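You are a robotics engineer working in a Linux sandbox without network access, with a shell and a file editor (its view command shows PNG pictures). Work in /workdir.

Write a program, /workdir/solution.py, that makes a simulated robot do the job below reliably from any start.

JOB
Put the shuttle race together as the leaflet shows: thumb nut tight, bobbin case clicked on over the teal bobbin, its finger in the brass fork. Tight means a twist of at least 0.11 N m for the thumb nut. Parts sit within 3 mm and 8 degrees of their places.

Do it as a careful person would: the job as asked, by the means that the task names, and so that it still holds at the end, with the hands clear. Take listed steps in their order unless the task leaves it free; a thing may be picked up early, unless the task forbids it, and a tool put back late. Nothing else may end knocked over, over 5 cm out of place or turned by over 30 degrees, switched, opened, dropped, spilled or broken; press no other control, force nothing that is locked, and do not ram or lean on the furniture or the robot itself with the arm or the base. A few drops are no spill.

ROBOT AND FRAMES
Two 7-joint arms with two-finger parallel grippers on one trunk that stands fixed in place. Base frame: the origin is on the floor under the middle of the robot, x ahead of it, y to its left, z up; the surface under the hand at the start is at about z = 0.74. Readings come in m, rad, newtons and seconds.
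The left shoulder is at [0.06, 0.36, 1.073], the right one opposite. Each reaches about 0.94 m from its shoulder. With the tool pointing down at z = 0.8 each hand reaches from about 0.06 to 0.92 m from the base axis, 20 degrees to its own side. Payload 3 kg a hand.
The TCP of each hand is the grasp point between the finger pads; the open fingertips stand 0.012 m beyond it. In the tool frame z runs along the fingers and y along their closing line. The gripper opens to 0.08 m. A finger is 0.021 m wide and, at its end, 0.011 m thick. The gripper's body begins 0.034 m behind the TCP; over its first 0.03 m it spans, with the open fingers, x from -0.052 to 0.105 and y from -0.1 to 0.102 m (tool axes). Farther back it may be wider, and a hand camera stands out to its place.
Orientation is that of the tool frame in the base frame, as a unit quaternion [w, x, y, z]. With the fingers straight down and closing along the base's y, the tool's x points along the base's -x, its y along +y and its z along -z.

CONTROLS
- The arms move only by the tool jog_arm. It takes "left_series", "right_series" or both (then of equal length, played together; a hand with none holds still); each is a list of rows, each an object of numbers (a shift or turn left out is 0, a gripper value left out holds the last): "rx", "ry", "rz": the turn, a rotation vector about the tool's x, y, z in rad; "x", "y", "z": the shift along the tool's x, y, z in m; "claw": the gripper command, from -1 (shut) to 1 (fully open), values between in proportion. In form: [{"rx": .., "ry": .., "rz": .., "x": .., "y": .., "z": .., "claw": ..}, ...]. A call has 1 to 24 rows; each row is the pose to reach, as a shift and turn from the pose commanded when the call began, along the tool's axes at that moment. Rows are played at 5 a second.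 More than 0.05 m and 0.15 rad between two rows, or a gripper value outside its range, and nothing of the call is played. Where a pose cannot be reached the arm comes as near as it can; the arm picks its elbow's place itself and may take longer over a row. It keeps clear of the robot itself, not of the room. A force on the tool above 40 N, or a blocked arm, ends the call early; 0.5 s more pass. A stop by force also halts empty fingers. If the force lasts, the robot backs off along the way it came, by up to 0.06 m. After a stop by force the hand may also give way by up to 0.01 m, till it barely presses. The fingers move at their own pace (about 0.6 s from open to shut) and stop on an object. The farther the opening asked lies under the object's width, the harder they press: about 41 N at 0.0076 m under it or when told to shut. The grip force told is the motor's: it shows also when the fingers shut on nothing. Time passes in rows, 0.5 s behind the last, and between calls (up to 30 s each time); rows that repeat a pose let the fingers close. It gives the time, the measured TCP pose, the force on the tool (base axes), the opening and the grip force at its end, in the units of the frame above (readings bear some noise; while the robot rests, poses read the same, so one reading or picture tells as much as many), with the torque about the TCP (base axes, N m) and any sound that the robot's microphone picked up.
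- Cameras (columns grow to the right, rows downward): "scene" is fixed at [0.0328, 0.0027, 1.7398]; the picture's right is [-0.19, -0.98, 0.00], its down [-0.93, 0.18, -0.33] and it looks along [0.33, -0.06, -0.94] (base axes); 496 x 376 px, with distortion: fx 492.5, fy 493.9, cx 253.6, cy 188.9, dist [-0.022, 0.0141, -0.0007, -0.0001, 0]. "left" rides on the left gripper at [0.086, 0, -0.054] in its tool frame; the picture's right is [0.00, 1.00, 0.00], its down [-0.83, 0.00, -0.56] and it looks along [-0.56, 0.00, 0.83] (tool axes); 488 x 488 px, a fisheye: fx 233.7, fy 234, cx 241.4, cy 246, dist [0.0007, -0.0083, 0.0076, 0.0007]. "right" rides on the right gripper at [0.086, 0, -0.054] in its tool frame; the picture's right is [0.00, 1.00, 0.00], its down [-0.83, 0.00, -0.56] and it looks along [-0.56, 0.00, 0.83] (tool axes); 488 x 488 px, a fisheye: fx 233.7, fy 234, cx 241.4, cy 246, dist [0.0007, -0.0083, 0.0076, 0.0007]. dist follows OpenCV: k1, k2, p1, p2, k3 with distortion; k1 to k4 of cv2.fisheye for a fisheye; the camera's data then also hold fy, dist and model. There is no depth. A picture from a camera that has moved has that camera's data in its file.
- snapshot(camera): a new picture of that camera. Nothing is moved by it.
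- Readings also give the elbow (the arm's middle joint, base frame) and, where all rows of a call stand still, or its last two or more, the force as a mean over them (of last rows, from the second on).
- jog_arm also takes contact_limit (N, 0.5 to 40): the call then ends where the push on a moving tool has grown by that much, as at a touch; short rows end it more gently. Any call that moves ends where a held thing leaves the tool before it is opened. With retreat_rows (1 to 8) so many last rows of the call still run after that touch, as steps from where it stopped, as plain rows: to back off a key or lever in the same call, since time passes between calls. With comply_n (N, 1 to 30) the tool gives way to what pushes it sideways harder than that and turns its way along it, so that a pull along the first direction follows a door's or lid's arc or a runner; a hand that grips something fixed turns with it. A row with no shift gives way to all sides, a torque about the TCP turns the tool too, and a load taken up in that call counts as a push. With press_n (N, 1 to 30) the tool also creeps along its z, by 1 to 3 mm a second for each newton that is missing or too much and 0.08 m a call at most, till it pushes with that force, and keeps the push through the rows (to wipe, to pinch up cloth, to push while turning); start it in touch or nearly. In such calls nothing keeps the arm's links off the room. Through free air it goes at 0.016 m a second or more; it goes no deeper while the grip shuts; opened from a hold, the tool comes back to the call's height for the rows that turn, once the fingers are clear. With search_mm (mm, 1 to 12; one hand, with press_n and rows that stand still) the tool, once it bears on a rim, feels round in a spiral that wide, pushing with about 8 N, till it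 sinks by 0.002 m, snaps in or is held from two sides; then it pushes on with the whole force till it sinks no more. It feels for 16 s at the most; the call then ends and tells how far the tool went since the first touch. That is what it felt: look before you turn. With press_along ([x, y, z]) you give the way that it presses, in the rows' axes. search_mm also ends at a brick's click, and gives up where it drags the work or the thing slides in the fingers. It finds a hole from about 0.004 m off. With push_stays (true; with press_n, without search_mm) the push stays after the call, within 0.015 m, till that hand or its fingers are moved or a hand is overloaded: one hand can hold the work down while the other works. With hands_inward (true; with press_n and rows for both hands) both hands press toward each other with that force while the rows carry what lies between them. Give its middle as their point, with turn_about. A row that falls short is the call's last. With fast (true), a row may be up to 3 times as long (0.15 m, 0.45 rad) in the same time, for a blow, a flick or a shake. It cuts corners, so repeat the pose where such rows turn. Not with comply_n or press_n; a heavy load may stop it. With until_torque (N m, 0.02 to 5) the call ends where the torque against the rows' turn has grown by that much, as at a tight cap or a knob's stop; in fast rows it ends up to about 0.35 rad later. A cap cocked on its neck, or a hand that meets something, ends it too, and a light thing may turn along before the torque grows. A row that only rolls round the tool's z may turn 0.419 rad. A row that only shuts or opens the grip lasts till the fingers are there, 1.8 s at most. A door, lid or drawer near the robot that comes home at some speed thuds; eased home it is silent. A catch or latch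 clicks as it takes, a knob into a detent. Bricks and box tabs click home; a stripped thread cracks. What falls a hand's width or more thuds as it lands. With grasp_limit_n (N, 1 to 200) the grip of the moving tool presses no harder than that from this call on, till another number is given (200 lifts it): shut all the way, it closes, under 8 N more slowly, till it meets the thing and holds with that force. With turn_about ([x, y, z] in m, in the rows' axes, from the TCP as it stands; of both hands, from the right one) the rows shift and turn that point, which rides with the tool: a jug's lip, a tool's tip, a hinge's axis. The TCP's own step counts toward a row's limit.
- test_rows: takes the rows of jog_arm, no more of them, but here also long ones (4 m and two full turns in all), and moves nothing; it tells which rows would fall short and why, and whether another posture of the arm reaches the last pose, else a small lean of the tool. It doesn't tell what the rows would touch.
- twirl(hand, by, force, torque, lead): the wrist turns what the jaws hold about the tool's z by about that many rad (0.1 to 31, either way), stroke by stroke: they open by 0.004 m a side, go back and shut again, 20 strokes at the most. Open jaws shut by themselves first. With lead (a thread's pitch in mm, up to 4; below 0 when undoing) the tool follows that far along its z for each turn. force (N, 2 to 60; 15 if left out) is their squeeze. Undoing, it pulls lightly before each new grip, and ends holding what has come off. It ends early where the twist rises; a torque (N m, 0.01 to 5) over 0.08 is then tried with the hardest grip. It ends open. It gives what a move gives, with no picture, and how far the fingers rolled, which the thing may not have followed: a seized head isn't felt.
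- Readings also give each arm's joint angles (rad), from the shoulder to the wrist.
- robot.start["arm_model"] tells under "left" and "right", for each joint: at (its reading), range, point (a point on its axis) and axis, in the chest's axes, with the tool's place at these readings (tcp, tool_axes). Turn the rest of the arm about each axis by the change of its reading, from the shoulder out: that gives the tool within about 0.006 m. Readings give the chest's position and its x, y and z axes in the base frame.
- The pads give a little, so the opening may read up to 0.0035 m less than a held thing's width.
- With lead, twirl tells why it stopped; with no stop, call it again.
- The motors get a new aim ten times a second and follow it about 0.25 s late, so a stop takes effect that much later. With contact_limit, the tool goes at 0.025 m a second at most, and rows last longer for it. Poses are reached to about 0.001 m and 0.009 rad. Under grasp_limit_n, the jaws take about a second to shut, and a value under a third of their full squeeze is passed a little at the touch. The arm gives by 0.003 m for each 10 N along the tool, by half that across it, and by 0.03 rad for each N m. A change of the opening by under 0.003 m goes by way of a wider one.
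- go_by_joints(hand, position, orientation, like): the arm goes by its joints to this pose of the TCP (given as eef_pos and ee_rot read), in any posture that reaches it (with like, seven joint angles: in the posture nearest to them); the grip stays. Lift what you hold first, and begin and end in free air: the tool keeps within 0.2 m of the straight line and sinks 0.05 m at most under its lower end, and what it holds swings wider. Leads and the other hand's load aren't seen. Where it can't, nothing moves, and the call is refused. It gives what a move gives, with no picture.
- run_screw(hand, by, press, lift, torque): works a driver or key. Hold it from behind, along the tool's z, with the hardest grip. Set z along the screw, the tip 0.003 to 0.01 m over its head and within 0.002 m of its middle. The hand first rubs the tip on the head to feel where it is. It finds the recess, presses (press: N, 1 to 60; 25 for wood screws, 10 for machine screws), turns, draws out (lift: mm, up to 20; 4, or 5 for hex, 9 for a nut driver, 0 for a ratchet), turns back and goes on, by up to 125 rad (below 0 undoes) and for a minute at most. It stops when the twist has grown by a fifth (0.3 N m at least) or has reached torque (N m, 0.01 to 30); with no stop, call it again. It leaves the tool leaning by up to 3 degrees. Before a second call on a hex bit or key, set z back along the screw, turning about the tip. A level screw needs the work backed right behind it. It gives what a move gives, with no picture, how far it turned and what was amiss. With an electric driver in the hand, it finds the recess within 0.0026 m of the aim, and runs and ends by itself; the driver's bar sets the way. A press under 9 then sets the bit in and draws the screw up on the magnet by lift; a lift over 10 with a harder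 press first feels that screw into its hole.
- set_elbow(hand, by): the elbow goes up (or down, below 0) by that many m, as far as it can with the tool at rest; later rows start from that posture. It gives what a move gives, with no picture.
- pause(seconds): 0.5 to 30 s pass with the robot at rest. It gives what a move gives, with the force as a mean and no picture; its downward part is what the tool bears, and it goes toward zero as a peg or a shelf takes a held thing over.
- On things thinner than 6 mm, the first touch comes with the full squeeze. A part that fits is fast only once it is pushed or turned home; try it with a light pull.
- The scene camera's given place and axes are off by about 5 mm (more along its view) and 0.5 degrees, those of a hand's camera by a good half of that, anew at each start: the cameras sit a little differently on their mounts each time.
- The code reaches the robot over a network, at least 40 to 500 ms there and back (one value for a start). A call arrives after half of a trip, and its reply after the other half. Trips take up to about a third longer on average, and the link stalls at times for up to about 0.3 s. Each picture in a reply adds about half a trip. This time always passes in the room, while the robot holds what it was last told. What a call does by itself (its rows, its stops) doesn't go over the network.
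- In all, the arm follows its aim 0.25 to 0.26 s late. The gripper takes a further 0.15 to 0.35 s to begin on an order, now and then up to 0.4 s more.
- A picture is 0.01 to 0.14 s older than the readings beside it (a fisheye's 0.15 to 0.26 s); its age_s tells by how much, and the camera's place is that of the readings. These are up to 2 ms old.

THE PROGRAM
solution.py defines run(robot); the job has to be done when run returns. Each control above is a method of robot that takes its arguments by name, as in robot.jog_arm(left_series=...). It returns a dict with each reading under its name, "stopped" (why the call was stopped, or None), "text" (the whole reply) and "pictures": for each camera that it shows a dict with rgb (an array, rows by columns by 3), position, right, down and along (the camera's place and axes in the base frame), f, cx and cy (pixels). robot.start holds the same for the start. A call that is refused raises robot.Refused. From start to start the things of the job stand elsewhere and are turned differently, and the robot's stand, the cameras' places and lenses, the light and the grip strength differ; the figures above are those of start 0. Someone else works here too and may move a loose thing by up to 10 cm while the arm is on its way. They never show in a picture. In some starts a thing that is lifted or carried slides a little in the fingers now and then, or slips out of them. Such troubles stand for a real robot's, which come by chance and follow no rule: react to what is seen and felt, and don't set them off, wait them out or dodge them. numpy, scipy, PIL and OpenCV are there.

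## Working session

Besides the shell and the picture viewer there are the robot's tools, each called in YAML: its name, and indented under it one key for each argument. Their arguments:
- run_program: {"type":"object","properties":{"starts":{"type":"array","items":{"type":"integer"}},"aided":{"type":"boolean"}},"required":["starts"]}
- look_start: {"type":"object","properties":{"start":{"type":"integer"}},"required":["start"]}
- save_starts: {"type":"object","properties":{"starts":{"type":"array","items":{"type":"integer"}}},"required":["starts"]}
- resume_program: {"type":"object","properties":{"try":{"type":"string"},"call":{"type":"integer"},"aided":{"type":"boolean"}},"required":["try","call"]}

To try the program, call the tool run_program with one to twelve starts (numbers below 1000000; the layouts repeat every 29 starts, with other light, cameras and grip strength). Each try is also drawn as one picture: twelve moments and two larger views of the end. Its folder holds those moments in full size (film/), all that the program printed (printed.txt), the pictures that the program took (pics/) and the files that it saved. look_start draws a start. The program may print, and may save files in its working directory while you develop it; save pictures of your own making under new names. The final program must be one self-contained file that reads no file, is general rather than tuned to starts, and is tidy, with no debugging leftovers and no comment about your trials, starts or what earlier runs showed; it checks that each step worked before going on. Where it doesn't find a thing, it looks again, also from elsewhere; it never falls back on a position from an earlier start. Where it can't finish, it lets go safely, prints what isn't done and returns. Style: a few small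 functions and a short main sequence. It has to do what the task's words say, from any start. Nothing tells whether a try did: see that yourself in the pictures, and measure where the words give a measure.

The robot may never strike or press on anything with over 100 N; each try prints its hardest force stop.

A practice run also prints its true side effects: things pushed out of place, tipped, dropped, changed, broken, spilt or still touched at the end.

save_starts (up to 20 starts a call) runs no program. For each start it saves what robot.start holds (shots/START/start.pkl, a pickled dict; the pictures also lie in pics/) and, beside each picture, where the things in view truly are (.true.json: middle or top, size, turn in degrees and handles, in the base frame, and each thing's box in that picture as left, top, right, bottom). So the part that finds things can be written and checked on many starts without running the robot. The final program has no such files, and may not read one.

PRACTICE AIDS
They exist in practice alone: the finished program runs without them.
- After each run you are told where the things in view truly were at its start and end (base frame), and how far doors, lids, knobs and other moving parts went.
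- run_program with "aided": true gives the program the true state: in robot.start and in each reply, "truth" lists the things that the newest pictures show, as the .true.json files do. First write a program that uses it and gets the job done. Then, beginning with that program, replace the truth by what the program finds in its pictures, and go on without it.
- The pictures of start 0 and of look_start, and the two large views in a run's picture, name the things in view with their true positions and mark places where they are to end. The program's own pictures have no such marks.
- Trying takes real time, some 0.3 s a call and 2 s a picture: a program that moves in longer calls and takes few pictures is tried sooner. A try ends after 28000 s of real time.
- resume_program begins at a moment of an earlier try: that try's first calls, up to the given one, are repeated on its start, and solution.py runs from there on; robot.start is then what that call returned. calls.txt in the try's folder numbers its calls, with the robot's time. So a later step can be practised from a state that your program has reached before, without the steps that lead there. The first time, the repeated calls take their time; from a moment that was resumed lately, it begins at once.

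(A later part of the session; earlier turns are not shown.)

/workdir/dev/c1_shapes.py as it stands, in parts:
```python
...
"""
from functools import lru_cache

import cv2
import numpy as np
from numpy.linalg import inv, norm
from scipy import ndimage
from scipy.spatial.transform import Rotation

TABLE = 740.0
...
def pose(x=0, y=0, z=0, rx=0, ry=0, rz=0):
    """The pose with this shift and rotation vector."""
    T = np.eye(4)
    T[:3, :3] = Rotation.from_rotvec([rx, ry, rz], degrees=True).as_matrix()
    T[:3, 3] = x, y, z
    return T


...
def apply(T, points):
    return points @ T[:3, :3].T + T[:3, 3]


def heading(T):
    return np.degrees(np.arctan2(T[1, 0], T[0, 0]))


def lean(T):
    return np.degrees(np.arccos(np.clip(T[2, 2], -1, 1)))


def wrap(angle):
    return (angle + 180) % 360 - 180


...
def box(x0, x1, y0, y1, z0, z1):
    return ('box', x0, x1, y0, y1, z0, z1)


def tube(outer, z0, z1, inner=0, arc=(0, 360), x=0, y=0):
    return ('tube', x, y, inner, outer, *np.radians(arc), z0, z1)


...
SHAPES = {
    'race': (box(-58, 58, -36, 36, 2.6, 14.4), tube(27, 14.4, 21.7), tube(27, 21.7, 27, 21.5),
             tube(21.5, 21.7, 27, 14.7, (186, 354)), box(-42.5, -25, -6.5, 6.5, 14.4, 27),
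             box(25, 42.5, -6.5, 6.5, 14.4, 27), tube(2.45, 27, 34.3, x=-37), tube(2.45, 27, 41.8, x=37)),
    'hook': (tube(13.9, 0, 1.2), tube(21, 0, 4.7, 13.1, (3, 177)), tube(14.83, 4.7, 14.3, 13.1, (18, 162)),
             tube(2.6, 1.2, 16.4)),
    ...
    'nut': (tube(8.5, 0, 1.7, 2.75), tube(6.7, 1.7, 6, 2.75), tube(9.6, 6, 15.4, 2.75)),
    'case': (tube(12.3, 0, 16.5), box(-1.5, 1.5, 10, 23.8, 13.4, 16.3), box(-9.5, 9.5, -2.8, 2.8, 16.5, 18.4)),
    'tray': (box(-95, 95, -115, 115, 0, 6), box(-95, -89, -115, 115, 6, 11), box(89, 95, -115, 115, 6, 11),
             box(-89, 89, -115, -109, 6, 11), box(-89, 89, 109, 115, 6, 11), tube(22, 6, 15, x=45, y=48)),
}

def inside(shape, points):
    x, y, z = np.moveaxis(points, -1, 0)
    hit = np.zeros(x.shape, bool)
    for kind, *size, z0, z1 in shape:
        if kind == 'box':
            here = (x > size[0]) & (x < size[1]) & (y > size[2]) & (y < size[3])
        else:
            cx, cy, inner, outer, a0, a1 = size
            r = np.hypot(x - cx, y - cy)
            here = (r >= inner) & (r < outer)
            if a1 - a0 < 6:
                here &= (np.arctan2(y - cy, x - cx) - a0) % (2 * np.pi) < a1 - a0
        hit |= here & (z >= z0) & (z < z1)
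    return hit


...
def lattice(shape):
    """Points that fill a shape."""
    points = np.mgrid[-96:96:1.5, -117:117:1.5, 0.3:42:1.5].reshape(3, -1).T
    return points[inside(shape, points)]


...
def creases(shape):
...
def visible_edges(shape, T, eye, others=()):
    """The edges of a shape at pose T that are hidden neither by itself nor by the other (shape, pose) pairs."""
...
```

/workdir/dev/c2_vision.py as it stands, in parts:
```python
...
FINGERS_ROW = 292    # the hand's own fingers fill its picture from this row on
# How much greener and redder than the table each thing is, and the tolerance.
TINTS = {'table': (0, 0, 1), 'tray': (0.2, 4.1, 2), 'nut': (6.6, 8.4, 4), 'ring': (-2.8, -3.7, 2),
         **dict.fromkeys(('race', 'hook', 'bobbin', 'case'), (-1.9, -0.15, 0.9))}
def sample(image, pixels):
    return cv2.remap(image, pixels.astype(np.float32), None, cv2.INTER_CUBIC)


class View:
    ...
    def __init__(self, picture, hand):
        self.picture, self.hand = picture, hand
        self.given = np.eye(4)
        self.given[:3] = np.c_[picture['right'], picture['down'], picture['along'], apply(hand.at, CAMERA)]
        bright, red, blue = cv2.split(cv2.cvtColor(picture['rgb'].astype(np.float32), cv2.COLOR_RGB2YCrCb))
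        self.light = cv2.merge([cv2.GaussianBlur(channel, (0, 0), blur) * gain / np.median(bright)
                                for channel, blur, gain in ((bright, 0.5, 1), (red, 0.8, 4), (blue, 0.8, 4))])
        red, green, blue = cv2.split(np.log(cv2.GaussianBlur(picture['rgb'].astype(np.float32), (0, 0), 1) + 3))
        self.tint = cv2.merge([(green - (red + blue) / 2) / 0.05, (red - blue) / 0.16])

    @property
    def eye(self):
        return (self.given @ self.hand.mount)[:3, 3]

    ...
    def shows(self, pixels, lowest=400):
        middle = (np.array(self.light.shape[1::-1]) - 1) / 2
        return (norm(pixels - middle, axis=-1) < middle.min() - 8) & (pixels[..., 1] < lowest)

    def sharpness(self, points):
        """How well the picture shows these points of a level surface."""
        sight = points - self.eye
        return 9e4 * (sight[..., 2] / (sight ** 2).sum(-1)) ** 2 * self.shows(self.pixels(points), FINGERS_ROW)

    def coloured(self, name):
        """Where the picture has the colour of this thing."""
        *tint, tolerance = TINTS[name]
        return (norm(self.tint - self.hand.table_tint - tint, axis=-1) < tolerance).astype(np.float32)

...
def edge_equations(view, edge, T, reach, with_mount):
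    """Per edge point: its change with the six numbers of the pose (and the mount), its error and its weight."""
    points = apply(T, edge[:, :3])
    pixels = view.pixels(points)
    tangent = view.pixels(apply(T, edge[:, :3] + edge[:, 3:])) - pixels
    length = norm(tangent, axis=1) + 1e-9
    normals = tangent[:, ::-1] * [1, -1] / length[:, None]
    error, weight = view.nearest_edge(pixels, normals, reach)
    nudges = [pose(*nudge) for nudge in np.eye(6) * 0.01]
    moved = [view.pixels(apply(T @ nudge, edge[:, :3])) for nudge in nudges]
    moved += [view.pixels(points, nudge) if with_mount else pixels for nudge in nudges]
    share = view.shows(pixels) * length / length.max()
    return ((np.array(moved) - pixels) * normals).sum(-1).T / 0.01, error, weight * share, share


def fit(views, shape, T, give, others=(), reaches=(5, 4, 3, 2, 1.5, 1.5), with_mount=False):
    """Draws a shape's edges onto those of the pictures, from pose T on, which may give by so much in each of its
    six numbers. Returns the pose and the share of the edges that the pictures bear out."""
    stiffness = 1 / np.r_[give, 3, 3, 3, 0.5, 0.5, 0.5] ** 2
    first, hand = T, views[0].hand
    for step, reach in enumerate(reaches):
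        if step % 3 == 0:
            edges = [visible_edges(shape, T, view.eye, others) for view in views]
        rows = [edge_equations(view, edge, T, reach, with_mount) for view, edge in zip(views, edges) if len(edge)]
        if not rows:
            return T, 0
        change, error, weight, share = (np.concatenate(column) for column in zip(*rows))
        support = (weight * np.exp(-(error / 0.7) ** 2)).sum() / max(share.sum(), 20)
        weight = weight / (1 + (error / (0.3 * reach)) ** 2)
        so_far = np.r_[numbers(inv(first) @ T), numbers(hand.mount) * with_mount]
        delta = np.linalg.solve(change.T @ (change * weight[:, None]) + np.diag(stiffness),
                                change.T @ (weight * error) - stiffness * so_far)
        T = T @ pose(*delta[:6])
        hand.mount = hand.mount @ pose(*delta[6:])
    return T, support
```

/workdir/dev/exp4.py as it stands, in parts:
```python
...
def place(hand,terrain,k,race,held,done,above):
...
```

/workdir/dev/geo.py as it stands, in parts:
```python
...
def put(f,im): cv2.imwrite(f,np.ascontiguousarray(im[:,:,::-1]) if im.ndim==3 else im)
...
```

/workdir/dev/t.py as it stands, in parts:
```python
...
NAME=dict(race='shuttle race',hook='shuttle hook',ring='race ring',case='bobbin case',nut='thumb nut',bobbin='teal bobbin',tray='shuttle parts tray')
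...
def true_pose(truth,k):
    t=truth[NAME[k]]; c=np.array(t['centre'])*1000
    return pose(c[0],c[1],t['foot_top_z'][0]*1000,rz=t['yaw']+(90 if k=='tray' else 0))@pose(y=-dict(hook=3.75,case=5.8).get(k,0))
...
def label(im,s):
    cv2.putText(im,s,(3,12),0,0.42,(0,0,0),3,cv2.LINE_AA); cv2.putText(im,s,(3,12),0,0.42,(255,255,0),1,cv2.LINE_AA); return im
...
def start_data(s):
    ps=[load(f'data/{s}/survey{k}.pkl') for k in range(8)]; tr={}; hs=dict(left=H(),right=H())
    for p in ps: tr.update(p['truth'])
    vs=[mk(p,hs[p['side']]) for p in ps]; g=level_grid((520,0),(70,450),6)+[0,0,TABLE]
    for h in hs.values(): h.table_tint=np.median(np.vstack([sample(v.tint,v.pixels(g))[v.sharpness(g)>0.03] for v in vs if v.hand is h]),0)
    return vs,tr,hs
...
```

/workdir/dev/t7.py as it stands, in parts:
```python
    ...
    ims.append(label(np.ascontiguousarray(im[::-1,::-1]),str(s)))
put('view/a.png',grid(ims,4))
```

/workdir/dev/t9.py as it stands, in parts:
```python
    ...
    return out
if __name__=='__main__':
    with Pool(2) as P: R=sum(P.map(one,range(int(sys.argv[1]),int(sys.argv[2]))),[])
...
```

```bash
cd /workdir && grep -n "ry\|0.97\|1.08" dev/collect.py | head -8; python3 - <<'E'
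s=open('dev/c1_shapes.py').read()
s=s.replace("from scipy import ndimage\n","from scipy import ndimage\nfrom scipy.optimize import linprog\n")
s=s.replace("from functools import lru_cache\n","from functools import lru_cache\nfrom itertools import product\n")
s=s.replace("""'case': (tube(12.3, 0, 16.5), box(""","""'case': (tube(12.3, 0, 14, 10.8), tube(12.3, 14, 16.5), box(""")
s=s.replace("""box(-1.5, 1.5, 10, 23.8, 13.4, 16.3), box(-9.5""","""box(-1.5, 1.5, 11, 23.8, 13.4, 16.3),
             box(-9.5""")
s=s.replace("x=45, y=48","x=44, y=48")
s=s.replace('''

def inside(shape''','''# Where each part sits in the race, in the leaflet's order.
SEATS = {'hook': pose(z=21.9), 'bobbin': pose(z=23.3), 'ring': pose(z=27.3), 'nut': pose(x=37, z=32.3),
         'case': pose(z=23.4)}
ROUND = ('bobbin', 'nut')


def seated(name):
    """A part's shape at its seat in the race."""
    x, _, z = SEATS[name][:3, 3]
    return tuple((kind, a + x, b + x * (kind == 'box'), *size, z0 + z, z1 + z)
                 for kind, a, b, *size, z0, z1 in SHAPES[name])


def inside(shape''')
s=s.replace("np.mgrid[-96:96:1.5, -117:117:1.5, 0.3:42:1.5]","np.mgrid[-96:96:1.5, -117:117:1.5, 0.5:48:1.5]")
s=s.replace('''def wrap(angle):''','''def apart(A, B):
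    return norm((A - B)[:2, 3])


def wrap(angle):''')
open('dev/c1_shapes.py','w').write(s)

s=open('dev/c2_vision.py').read()
s=s.replace('''(red - blue) / 0.16])
''','''(red - blue) / 0.16])
        self.fresh = np.ones(bright.shape, np.float32)
''')
s=s.replace('''    def coloured(''','''    def ignore(self, shape, T, others):
        """Leaves the edges of a known thing out of all later searches in this picture."""
        for pixel in self.pixels(apply(T, visible_edges(shape, T, self.eye, others)[:, :3])):
            cv2.circle(self.fresh, np.round(pixel).astype(int).tolist(), 1, 0, -1)

    def coloured(''')
s=s.replace("share = view.shows(pixels) * length / length.max()","share = view.shows(pixels) * sample(view.fresh, pixels[None])[0].clip(0, 1) * length / length.max()")
s=s.replace("reaches=(5, 4, 3, 2, 1.5, 1.5)","reaches=(7, 6, 5, 4, 3, 2, 1.5, 1.5)").replace("step % 3 == 0","step % 4 == 0")
s+='''

def best_fit(views, shape, starts, give, others=()):
    return max((fit(views, shape, T, give, others) for T in starts), key=lambda result: result[1])
'''
open('dev/c2_vision.py','w').write(s)
E
cat > dev/c3_search.py <<'E'


# ---------------------------------------------------------------- finding things

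def level_grid(middle, half, cell):
    x, y = np.meshgrid(*(m + np.arange(-h, h + 0.1, cell) for m, h in zip(middle, half)), indexing='ij')
    return np.stack([x, y, 0 * x + TABLE], -1)


def disc(radius):
    return cv2.getStructuringElement(cv2.MORPH_ELLIPSE, (2 * radius + 1,) * 2)


def template(shape, rest, cell):
    """The level edges of a shape lying in this way, seen from above: places, directions and heights."""
    edge = visible_edges(shape, rest, np.array([0, 0, 400]))
    points, tangents = apply(rest, edge[:, :3]), edge[:, 3:] @ rest[:3, :3].T
    level = np.flatnonzero(abs(tangents[:, 2]) < 0.6)
    level = level[::max(round(cell), len(level) // 90)]
    return points[level] @ [1, 1j, 0], np.angle(tangents[level] @ [1, 1j, 0]), 2 * np.round(points[level, 2] / 2)


def edge_maps(view, points, mask):
    """How distinct the picture's edges within a mask are on a grid of points, for each of eight directions."""
    pixels = view.pixels(points)
    dx, dy = np.gradient(cv2.GaussianBlur(sample(view.light, pixels), (0, 0), 0.7), axis=(0, 1))
    edges = ((dy - 1j * dx) ** 2).sum(-1)
    edges *= sample(mask, pixels) * view.shows(pixels, FINGERS_ROW) / (abs(edges) + 0.03 ** 2)
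    return [(edges * np.exp(-1j * np.pi * k / 4)).real.astype(np.float32) for k in range(8)]


def sightings(view, bench, name, rests=(np.eye(4),), near=None):
    """The places at which a picture may show a thing, as (score, pose), the best first."""
    shape, far = bench.shapes[name], view.eye[2] - TABLE
    size = norm(creases(shape)[:, :2], axis=1).max() + 5
    cell = far / 125 * max(1, size / 30) ** 0.5
    middle, half = (view.eye + 0.35 * far * view.given[:3, 2], 0.75 * far) if near is None else (near[:3, 3], 35)
    grid, rim = level_grid(middle[:2], [half + size] * 2, cell), int(size / cell) + 1
    grid[..., 2] = bench.read(bench.ground if name in SEATS else bench.tall, grid)
    mask = cv2.dilate(cv2.morphologyEx(view.coloured(name), cv2.MORPH_OPEN, np.ones((2, 2))), disc(3)) * view.fresh
    maps = lru_cache(None)(lambda z: edge_maps(view, grid + [0, 0, z], mask))
    spots, found = grid[rim:-rim, rim:-rim], []
    for rest in rests:
        places, directions, heights = template(shape, rest, cell)
        count = 1 if name in ROUND and lean(rest) == 0 else int(4 * abs(places).max() / cell)
        scores = np.zeros((count, *spots.shape[:2]), np.float32)
        for score, turn in zip(scores, np.arange(count) * 2 * np.pi / count):
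            cells = np.round(places * np.exp(1j * turn) / cell) + rim * (1 + 1j)
            for at, k, z in zip(cells, np.round((directions + turn) * 8 / np.pi).astype(int) % 8, heights):
                score += maps(z)[k][int(at.real):, int(at.imag):][:len(score), :len(score)]
        best = scores.max(0) * (spots[..., 2] < TABLE + 40) / len(places)
        for i, j in np.argwhere((best > 0.2) & (best == cv2.dilate(best, disc(int(8 / cell))))):
            found.append((best[i, j], pose(*spots[i, j], rz=360 * scores[:, i, j].argmax() / count) @ rest))
    return sorted(found, key=lambda sighting: -sighting[0])


def spots_seen(views, bench, name, taken=()):
    """The sightings of a thing in pictures from afar, one for each place, the best first."""
    found = [(score * min(1, view.sharpness(T[:3, 3]) / 0.3), T)
             for view in views for score, T in sightings(view, bench, name)]
    spots = []
    for score, T in sorted(found, key=lambda sighting: -sighting[0]):
        if all(apart(T, other) > 18 for other in [*taken, *(spot for _, spot in spots)]):
            spots.append((score, T))
    return spots[:8]


class Bench:
    """What stands on the table, and maps of its height in cells of 1 mm."""

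    CORNER, SIZE = np.array([200, -700]), (804, 1304)

    def __init__(self):
        self.shapes, self.poses, self.floor = dict(SHAPES), {}, TABLE
        self.tall = np.zeros(self.SIZE, np.float32)
        self.redraw()

    def cells(self, points):
        index = np.clip(np.round(points[..., :2] - self.CORNER), 0, np.array(self.SIZE) - 1).astype(int)
        return index[..., 0], index[..., 1]

    def read(self, heights, points):
        return self.floor + heights[self.cells(points)]

    def heights(self, names):
        heights = np.zeros(self.SIZE, np.float32)
        for name in set(names) & set(self.poses):
            points = apply(self.poses[name], lattice(self.shapes[name]))
            np.maximum.at(heights, self.cells(points), points[:, 2] + 0.5 - self.floor)
        return cv2.morphologyEx(heights, cv2.MORPH_CLOSE, np.ones((3, 3)))

    def redraw(self):
        """solid: tray and race. ground: the same without rims and pins. near, wide: everything, with margins."""
        self.solid, things = self.heights(('tray', 'race')), self.heights(self.poses)
        self.ground = np.maximum(self.tall, cv2.morphologyEx(self.solid, cv2.MORPH_OPEN, np.ones((17, 17))))
        self.near = np.maximum(self.tall, sum(cv2.dilate(things, disc(margin)) for margin in (1, 2, 4)) / 3)
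        self.wide = np.maximum(self.tall, cv2.dilate(things, np.ones((45, 45))))

    def overlap(self, points):
        return np.maximum(self.read(self.near, points) - points[:, 2], 0).sum()

    def map_tall_things(self, views):
        """Any large patch that hides the table is taken to rise steeply from its front edge on."""
        grid = level_grid((600, -50), (400, 650), 4)
        weights = [view.sharpness(grid) for view in views]
        votes = sum(weight * sample(view.coloured('table'), view.pixels(grid)) for view, weight in zip(views, weights))
        bare = ndimage.binary_opening(votes > sum(weights) / 2, disc(3))
        bare |= self.read(cv2.dilate(self.heights(['tray']), np.ones((31, 31))), grid) > self.floor
        labels, _ = ndimage.label(bare)
        bare = labels == np.bincount(labels[bare]).argmax()
        hidden = ndimage.binary_opening(~bare & (bare.cumsum(0) + ~bare.any(0) > 0), np.ones((11, 11)))
        labels, _ = ndimage.label(hidden)
        hidden &= np.bincount(labels.ravel())[labels] > 1200
        rows = np.arange(len(grid))[:, None]
        tall = np.minimum(1.7 * 4 * (rows - np.maximum.accumulate(rows * ~hidden)), 270)
        self.tall = np.kron(cv2.dilate(tall, disc(3)), np.ones((4, 4))).astype(np.float32)
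        self.room = np.kron(4 * ndimage.distance_transform_edt(bare), np.ones((4, 4)))
        self.redraw()

    def take_stock(self, views):
        """Where the loose parts seem to lie, no two in one place."""
        names = [name for name in SEATS if seated(name)[0] not in self.shapes['race']]
        on_race = [self.poses['race'] @ pose(x, y) for x in range(-50, 51, 20) for y in range(-30, 31, 20)]
        choices = [spots_seen(views, self, name, on_race)[:4] + [(0, None)] for name in names]

        def merit(choice):
            places = [T for _, T in choice if T is not None]
            return sum(score for score, _ in choice) - sum(apart(A, B) < 18 for A, B in product(places, places) if A is not B)

        for name, (_, T) in zip(names, max(product(*choices), key=merit)):
            if T is not None:
                self.poses[name] = T
        self.redraw()

    def resting(self, name, T):
        """The pose in which a part would come to rest on the tray or the race if let down from this one."""
        points = apply(T, creases(SHAPES[name])[:, :3])
        middle = apply(T, lattice(SHAPES[name]).mean(0))
        rise = np.c_[np.ones(len(points)), points[:, :2] - middle[:2]]
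        z, a, b = linprog([1, 0, 0], -rise, points[:, 2] - self.read(self.solid, points),
                          bounds=[(None, None), (-0.4, 0.4), (-0.4, 0.4)]).x
        return pose(*middle + [0, 0, z], np.degrees(b), -np.degrees(a)) @ pose(*-middle) @ T


def learn_table_tint(views):
    grid = level_grid((520, 0), (70, 450), 6)
    views[0].hand.table_tint = np.median(np.vstack(
        [sample(view.tint, view.pixels(grid))[view.sharpness(grid) > 0.03] for view in views]), 0)
E
cat > dev/t10.py <<'E'
from t import *
from multiprocessing import Pool
def one(s):
    vs,tr,hs=start_data(s); b=Bench(); t0=time.time()
    b.poses['tray']=spots_seen(vs,b,'tray')[0][1]; b.map_tall_things(vs); rs=spots_seen(vs,b,'race'); b.poses['race']=rs[0][1]; b.redraw(); t1=time.time(); b.take_stock(vs); t2=time.time()
    out=f'{s} t {t1-t0:.0f} {t2-t1:.0f} race {rs[0][0]:.2f}/{rs[1][0] if len(rs)>1 else 0:.2f} '
    for k in NAME:
        T=true_pose(tr,k)
        out+=f'{k} {apart(T,b.poses[k]):.0f}'+(f'/{wrap(heading(T)-heading(b.poses[k])):.0f} ' if k=='tray' else ' ') if k in b.poses else k+' none '
    t=tr['leaflet']; L=pose(*np.array(t['centre'][:2])*1000,TABLE,rz=t['yaw']+90); q=np.array([(-96+h*.577,y,h) for h in (45,70,100,150,200) for y in range(-210,211,10)]); P=apply(L,q)
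    d=b.read(b.tall,P)-P[:,2]; out+=f'leaflet margin min {d.min():.0f} med {np.median(d):.0f}'
    im=np.dstack([b.near*3,b.near,b.room]).clip(0,255).astype(np.uint8)[::-4,::-4]
    return out,label(np.ascontiguousarray(im),str(s))
if __name__=='__main__':
    with Pool(2) as P: R=P.map(one,[int(a) for a in sys.argv[1:]] or range(29))
    print('\n'.join(r[0] for r in R)); put('view/a.png',grid([r[1] for r in R[:20]],4))
E
time OMP_NUM_THREADS=1 python3 dev/t10.py
```

```text
8:def ry(a): return Rot.from_rotvec([0, a, 0]).as_matrix()
30:            row = dict(zip(['x', 'y', 'z', 'rx', 'ry', 'rz'], map(float, np.r_[d, rv] * i / n)))
81:        for x, y, z, tilt in [(0.52, 0.34, 1.08, 0), (0.52, 0.11, 1.08, 0), (0.32, 0.11, 0.97, 10), (0.32, 0.34, 0.97, 10)]:
82:            R = ry(np.radians(tilt)) @ DOWN
numpy/_core/fromnumeric.py:3860: RuntimeWarning: Mean of empty slice.
  return _methods._mean(a, axis=axis, dtype=dtype,
numpy/_core/_methods.py:136: RuntimeWarning: invalid value encountered in divide
  ret = um.true_divide(
numpy/_core/fromnumeric.py:3860: RuntimeWarning: Mean of empty slice.
  return _methods._mean(a, axis=axis, dtype=dtype,
numpy/_core/_methods.py:136: RuntimeWarning: invalid value encountered in divide
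  ret = um.true_divide(
multiprocessing.pool.RemoteTraceback: 
"""
Traceback (most recent call last):
  File "/workdir/dev/t10.py", line 5, in one
    b.poses['tray']=spots_seen(vs,b,'tray')[0][1]; b.map_tall_things(vs); rs=spots_seen(vs,b,'race'); b.poses['race']=rs[0][1]; b.redraw(); t1=time.time(); b.take_stock(vs); t2=time.time()
                    ~~~~~~~~~~~~~~~~~~~~~~~^^^
IndexError: list index out of range
"""

The above exception was the direct cause of the following exception:

Traceback (most recent call last):
  File "/workdir/dev/t10.py", line 15, in <module>
    with Pool(2) as P: R=P.map(one,[int(a) for a in sys.argv[1:]] or range(29))
                         ~~~~~^^^^^^^^^^^^^^^^^^^^^^^^^^^^^^^^^^^^^^^^^^^^^^^^^
IndexError: list index out of range

real	0m10.223s
user	0m17.008s
sys	0m1.116s
```

```bash
cd /workdir && sed -i 's/g=level_grid((520,0),(70,450),6)+\[0,0,TABLE\]/g=level_grid((520,0),(70,450),6)/' dev/t.py && sed -i "s/'tray': (0.2, 4.1, 2)/'tray': (-0.5, 2.5, 2.1)/" dev/c2_vision.py && time OMP_NUM_THREADS=1 python3 dev/t10.py 2>&1 | tail -32
```

```text
0 t 6 8 race 0.63/0.26 race 4 hook 5 ring 10 case 6 nut 6 bobbin 6 tray 10/2 leaflet margin min 11 med 23
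1 t 5 7 race 0.60/0.30 race 4 hook 2 ring 3 case 7 nut 4 bobbin 624 tray 7/0 leaflet margin min -30 med 16
2 t 6 7 race 0.64/0.31 race 5 hook 3 ring 7 case 6 nut 5 bobbin 437 tray 4/1 leaflet margin min -3 med 13
3 t 5 8 race 0.60/0.30 race 1 hook 8 ring 4 case 5 nut 3 bobbin 422 tray 7/1 leaflet margin min -23 med 22
4 t 6 8 race 0.59/0.30 race 1 hook 4 ring 3 case 2 nut 3 bobbin 4 tray 3/0 leaflet margin min -23 med 18
5 t 6 8 race 0.61/0.31 race 2 hook 3 ring 5 case 4 nut 3 bobbin 557 tray 8/0 leaflet margin min -0 med 16
6 t 6 8 race 0.68/0.29 race 3 hook 5 ring 3 case 4 nut 7 bobbin 1 tray 6/-178 leaflet margin min 11 med 22
7 t 6 7 race 0.58/0.35 race 2 hook 173 ring 3 case 1 nut 5 bobbin 5 tray 8/0 leaflet margin min -14 med 9
8 t 5 7 race 0.60/0.28 race 4 hook 1 ring 1 case 3 nut 2 bobbin 2 tray 5/0 leaflet margin min 6 med 16
9 t 5 7 race 0.59/0.33 race 3 hook 2 ring 1 case 2 nut 3 bobbin 2 tray 8/2 leaflet margin min -10 med 18
10 t 5 7 race 0.56/0.31 race 3 hook 7 ring 5 case 3 nut 3 bobbin 4 tray 3/2 leaflet margin min 4 med 13
11 t 6 8 race 0.65/0.31 race 4 hook 6 ring 5 case 4 nut 4 bobbin 5 tray 5/0 leaflet margin min -132 med 18
12 t 6 8 race 0.59/0.30 race 5 hook 11 ring 13 case 7 nut 9 bobbin 397 tray 6/1 leaflet margin min 4 med 18
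13 t 5 7 race 0.61/0.29 race 1 hook 1 ring 1 case 3 nut 1 bobbin 2 tray 5/0 leaflet margin min 9 med 18
14 t 5 7 race 0.57/0.26 race 2 hook 8 ring 2 case 3 nut 1 bobbin 10 tray 2/0 leaflet margin min -30 med 20
15 t 6 7 race 0.62/0.26 race 1 hook 5 ring 6 case 5 nut 3 bobbin 607 tray 5/0 leaflet margin min -10 med 11
16 t 5 8 race 0.60/0.30 race 3 hook 3 ring 8 case 2 nut 5 bobbin 3 tray 3/0 leaflet margin min -3 med 13
17 t 5 7 race 0.58/0.38 race 2 hook 4 ring 5 case 3 nut 4 bobbin 469 tray 3/0 leaflet margin min 4 med 20
18 t 6 7 race 0.70/0.33 race 4 hook 6 ring 1 case 4 nut 3 bobbin 393 tray 3/0 leaflet margin min -44 med 12
19 t 5 7 race 0.64/0.24 race 3 hook 1 ring 4 case 2 nut 6 bobbin 6 tray 5/-1 leaflet margin min 4 med 16
20 t 5 7 race 0.61/0.29 race 9 hook 6 ring 6 case 8 nut 8 bobbin 7 tray 9/-179 leaflet margin min -3 med 12
21 t 6 7 race 0.58/0.43 race 5 hook 5 ring 9 case 9 nut 7 bobbin 695 tray 5/0 leaflet margin min -7 med 2
22 t 5 7 race 0.62/0.39 race 9 hook 5 ring 7 case 6 nut 4 bobbin 3 tray 5/-1 leaflet margin min 11 med 16
23 t 5 7 race 0.61/0.27 race 7 hook 3 ring 10 case 6 nut 555 bobbin 3 tray 78/0 leaflet margin min -23 med 16
24 t 5 7 race 0.58/0.33 race 4 hook 5 ring 3 case 6 nut 5 bobbin 477 tray 5/2 leaflet margin min 11 med 20
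25 t 6 6 race 0.61/0.29 race 3 hook 3 ring 5 case 2 nut 2 bobbin 477 tray 6/0 leaflet margin min -3 med 16
26 t 5 7 race 0.60/0.34 race 2 hook 4 ring 2 case 1 nut 2 bobbin 406 tray 3/0 leaflet margin min -10 med 16
27 t 5 6 race 0.64/0.32 race 3 hook 6 ring 4 case 5 nut 3 bobbin 4 tray 1/0 leaflet margin min -3 med 16
28 t 5 7 race 0.57/0.29 race 2 hook 2 ring 1 case 6 nut 2 bobbin 3 tray 9/0 leaflet margin min 9 med 20
real	3m29.125s
user	6m8.267s
sys	0m2.819s
```

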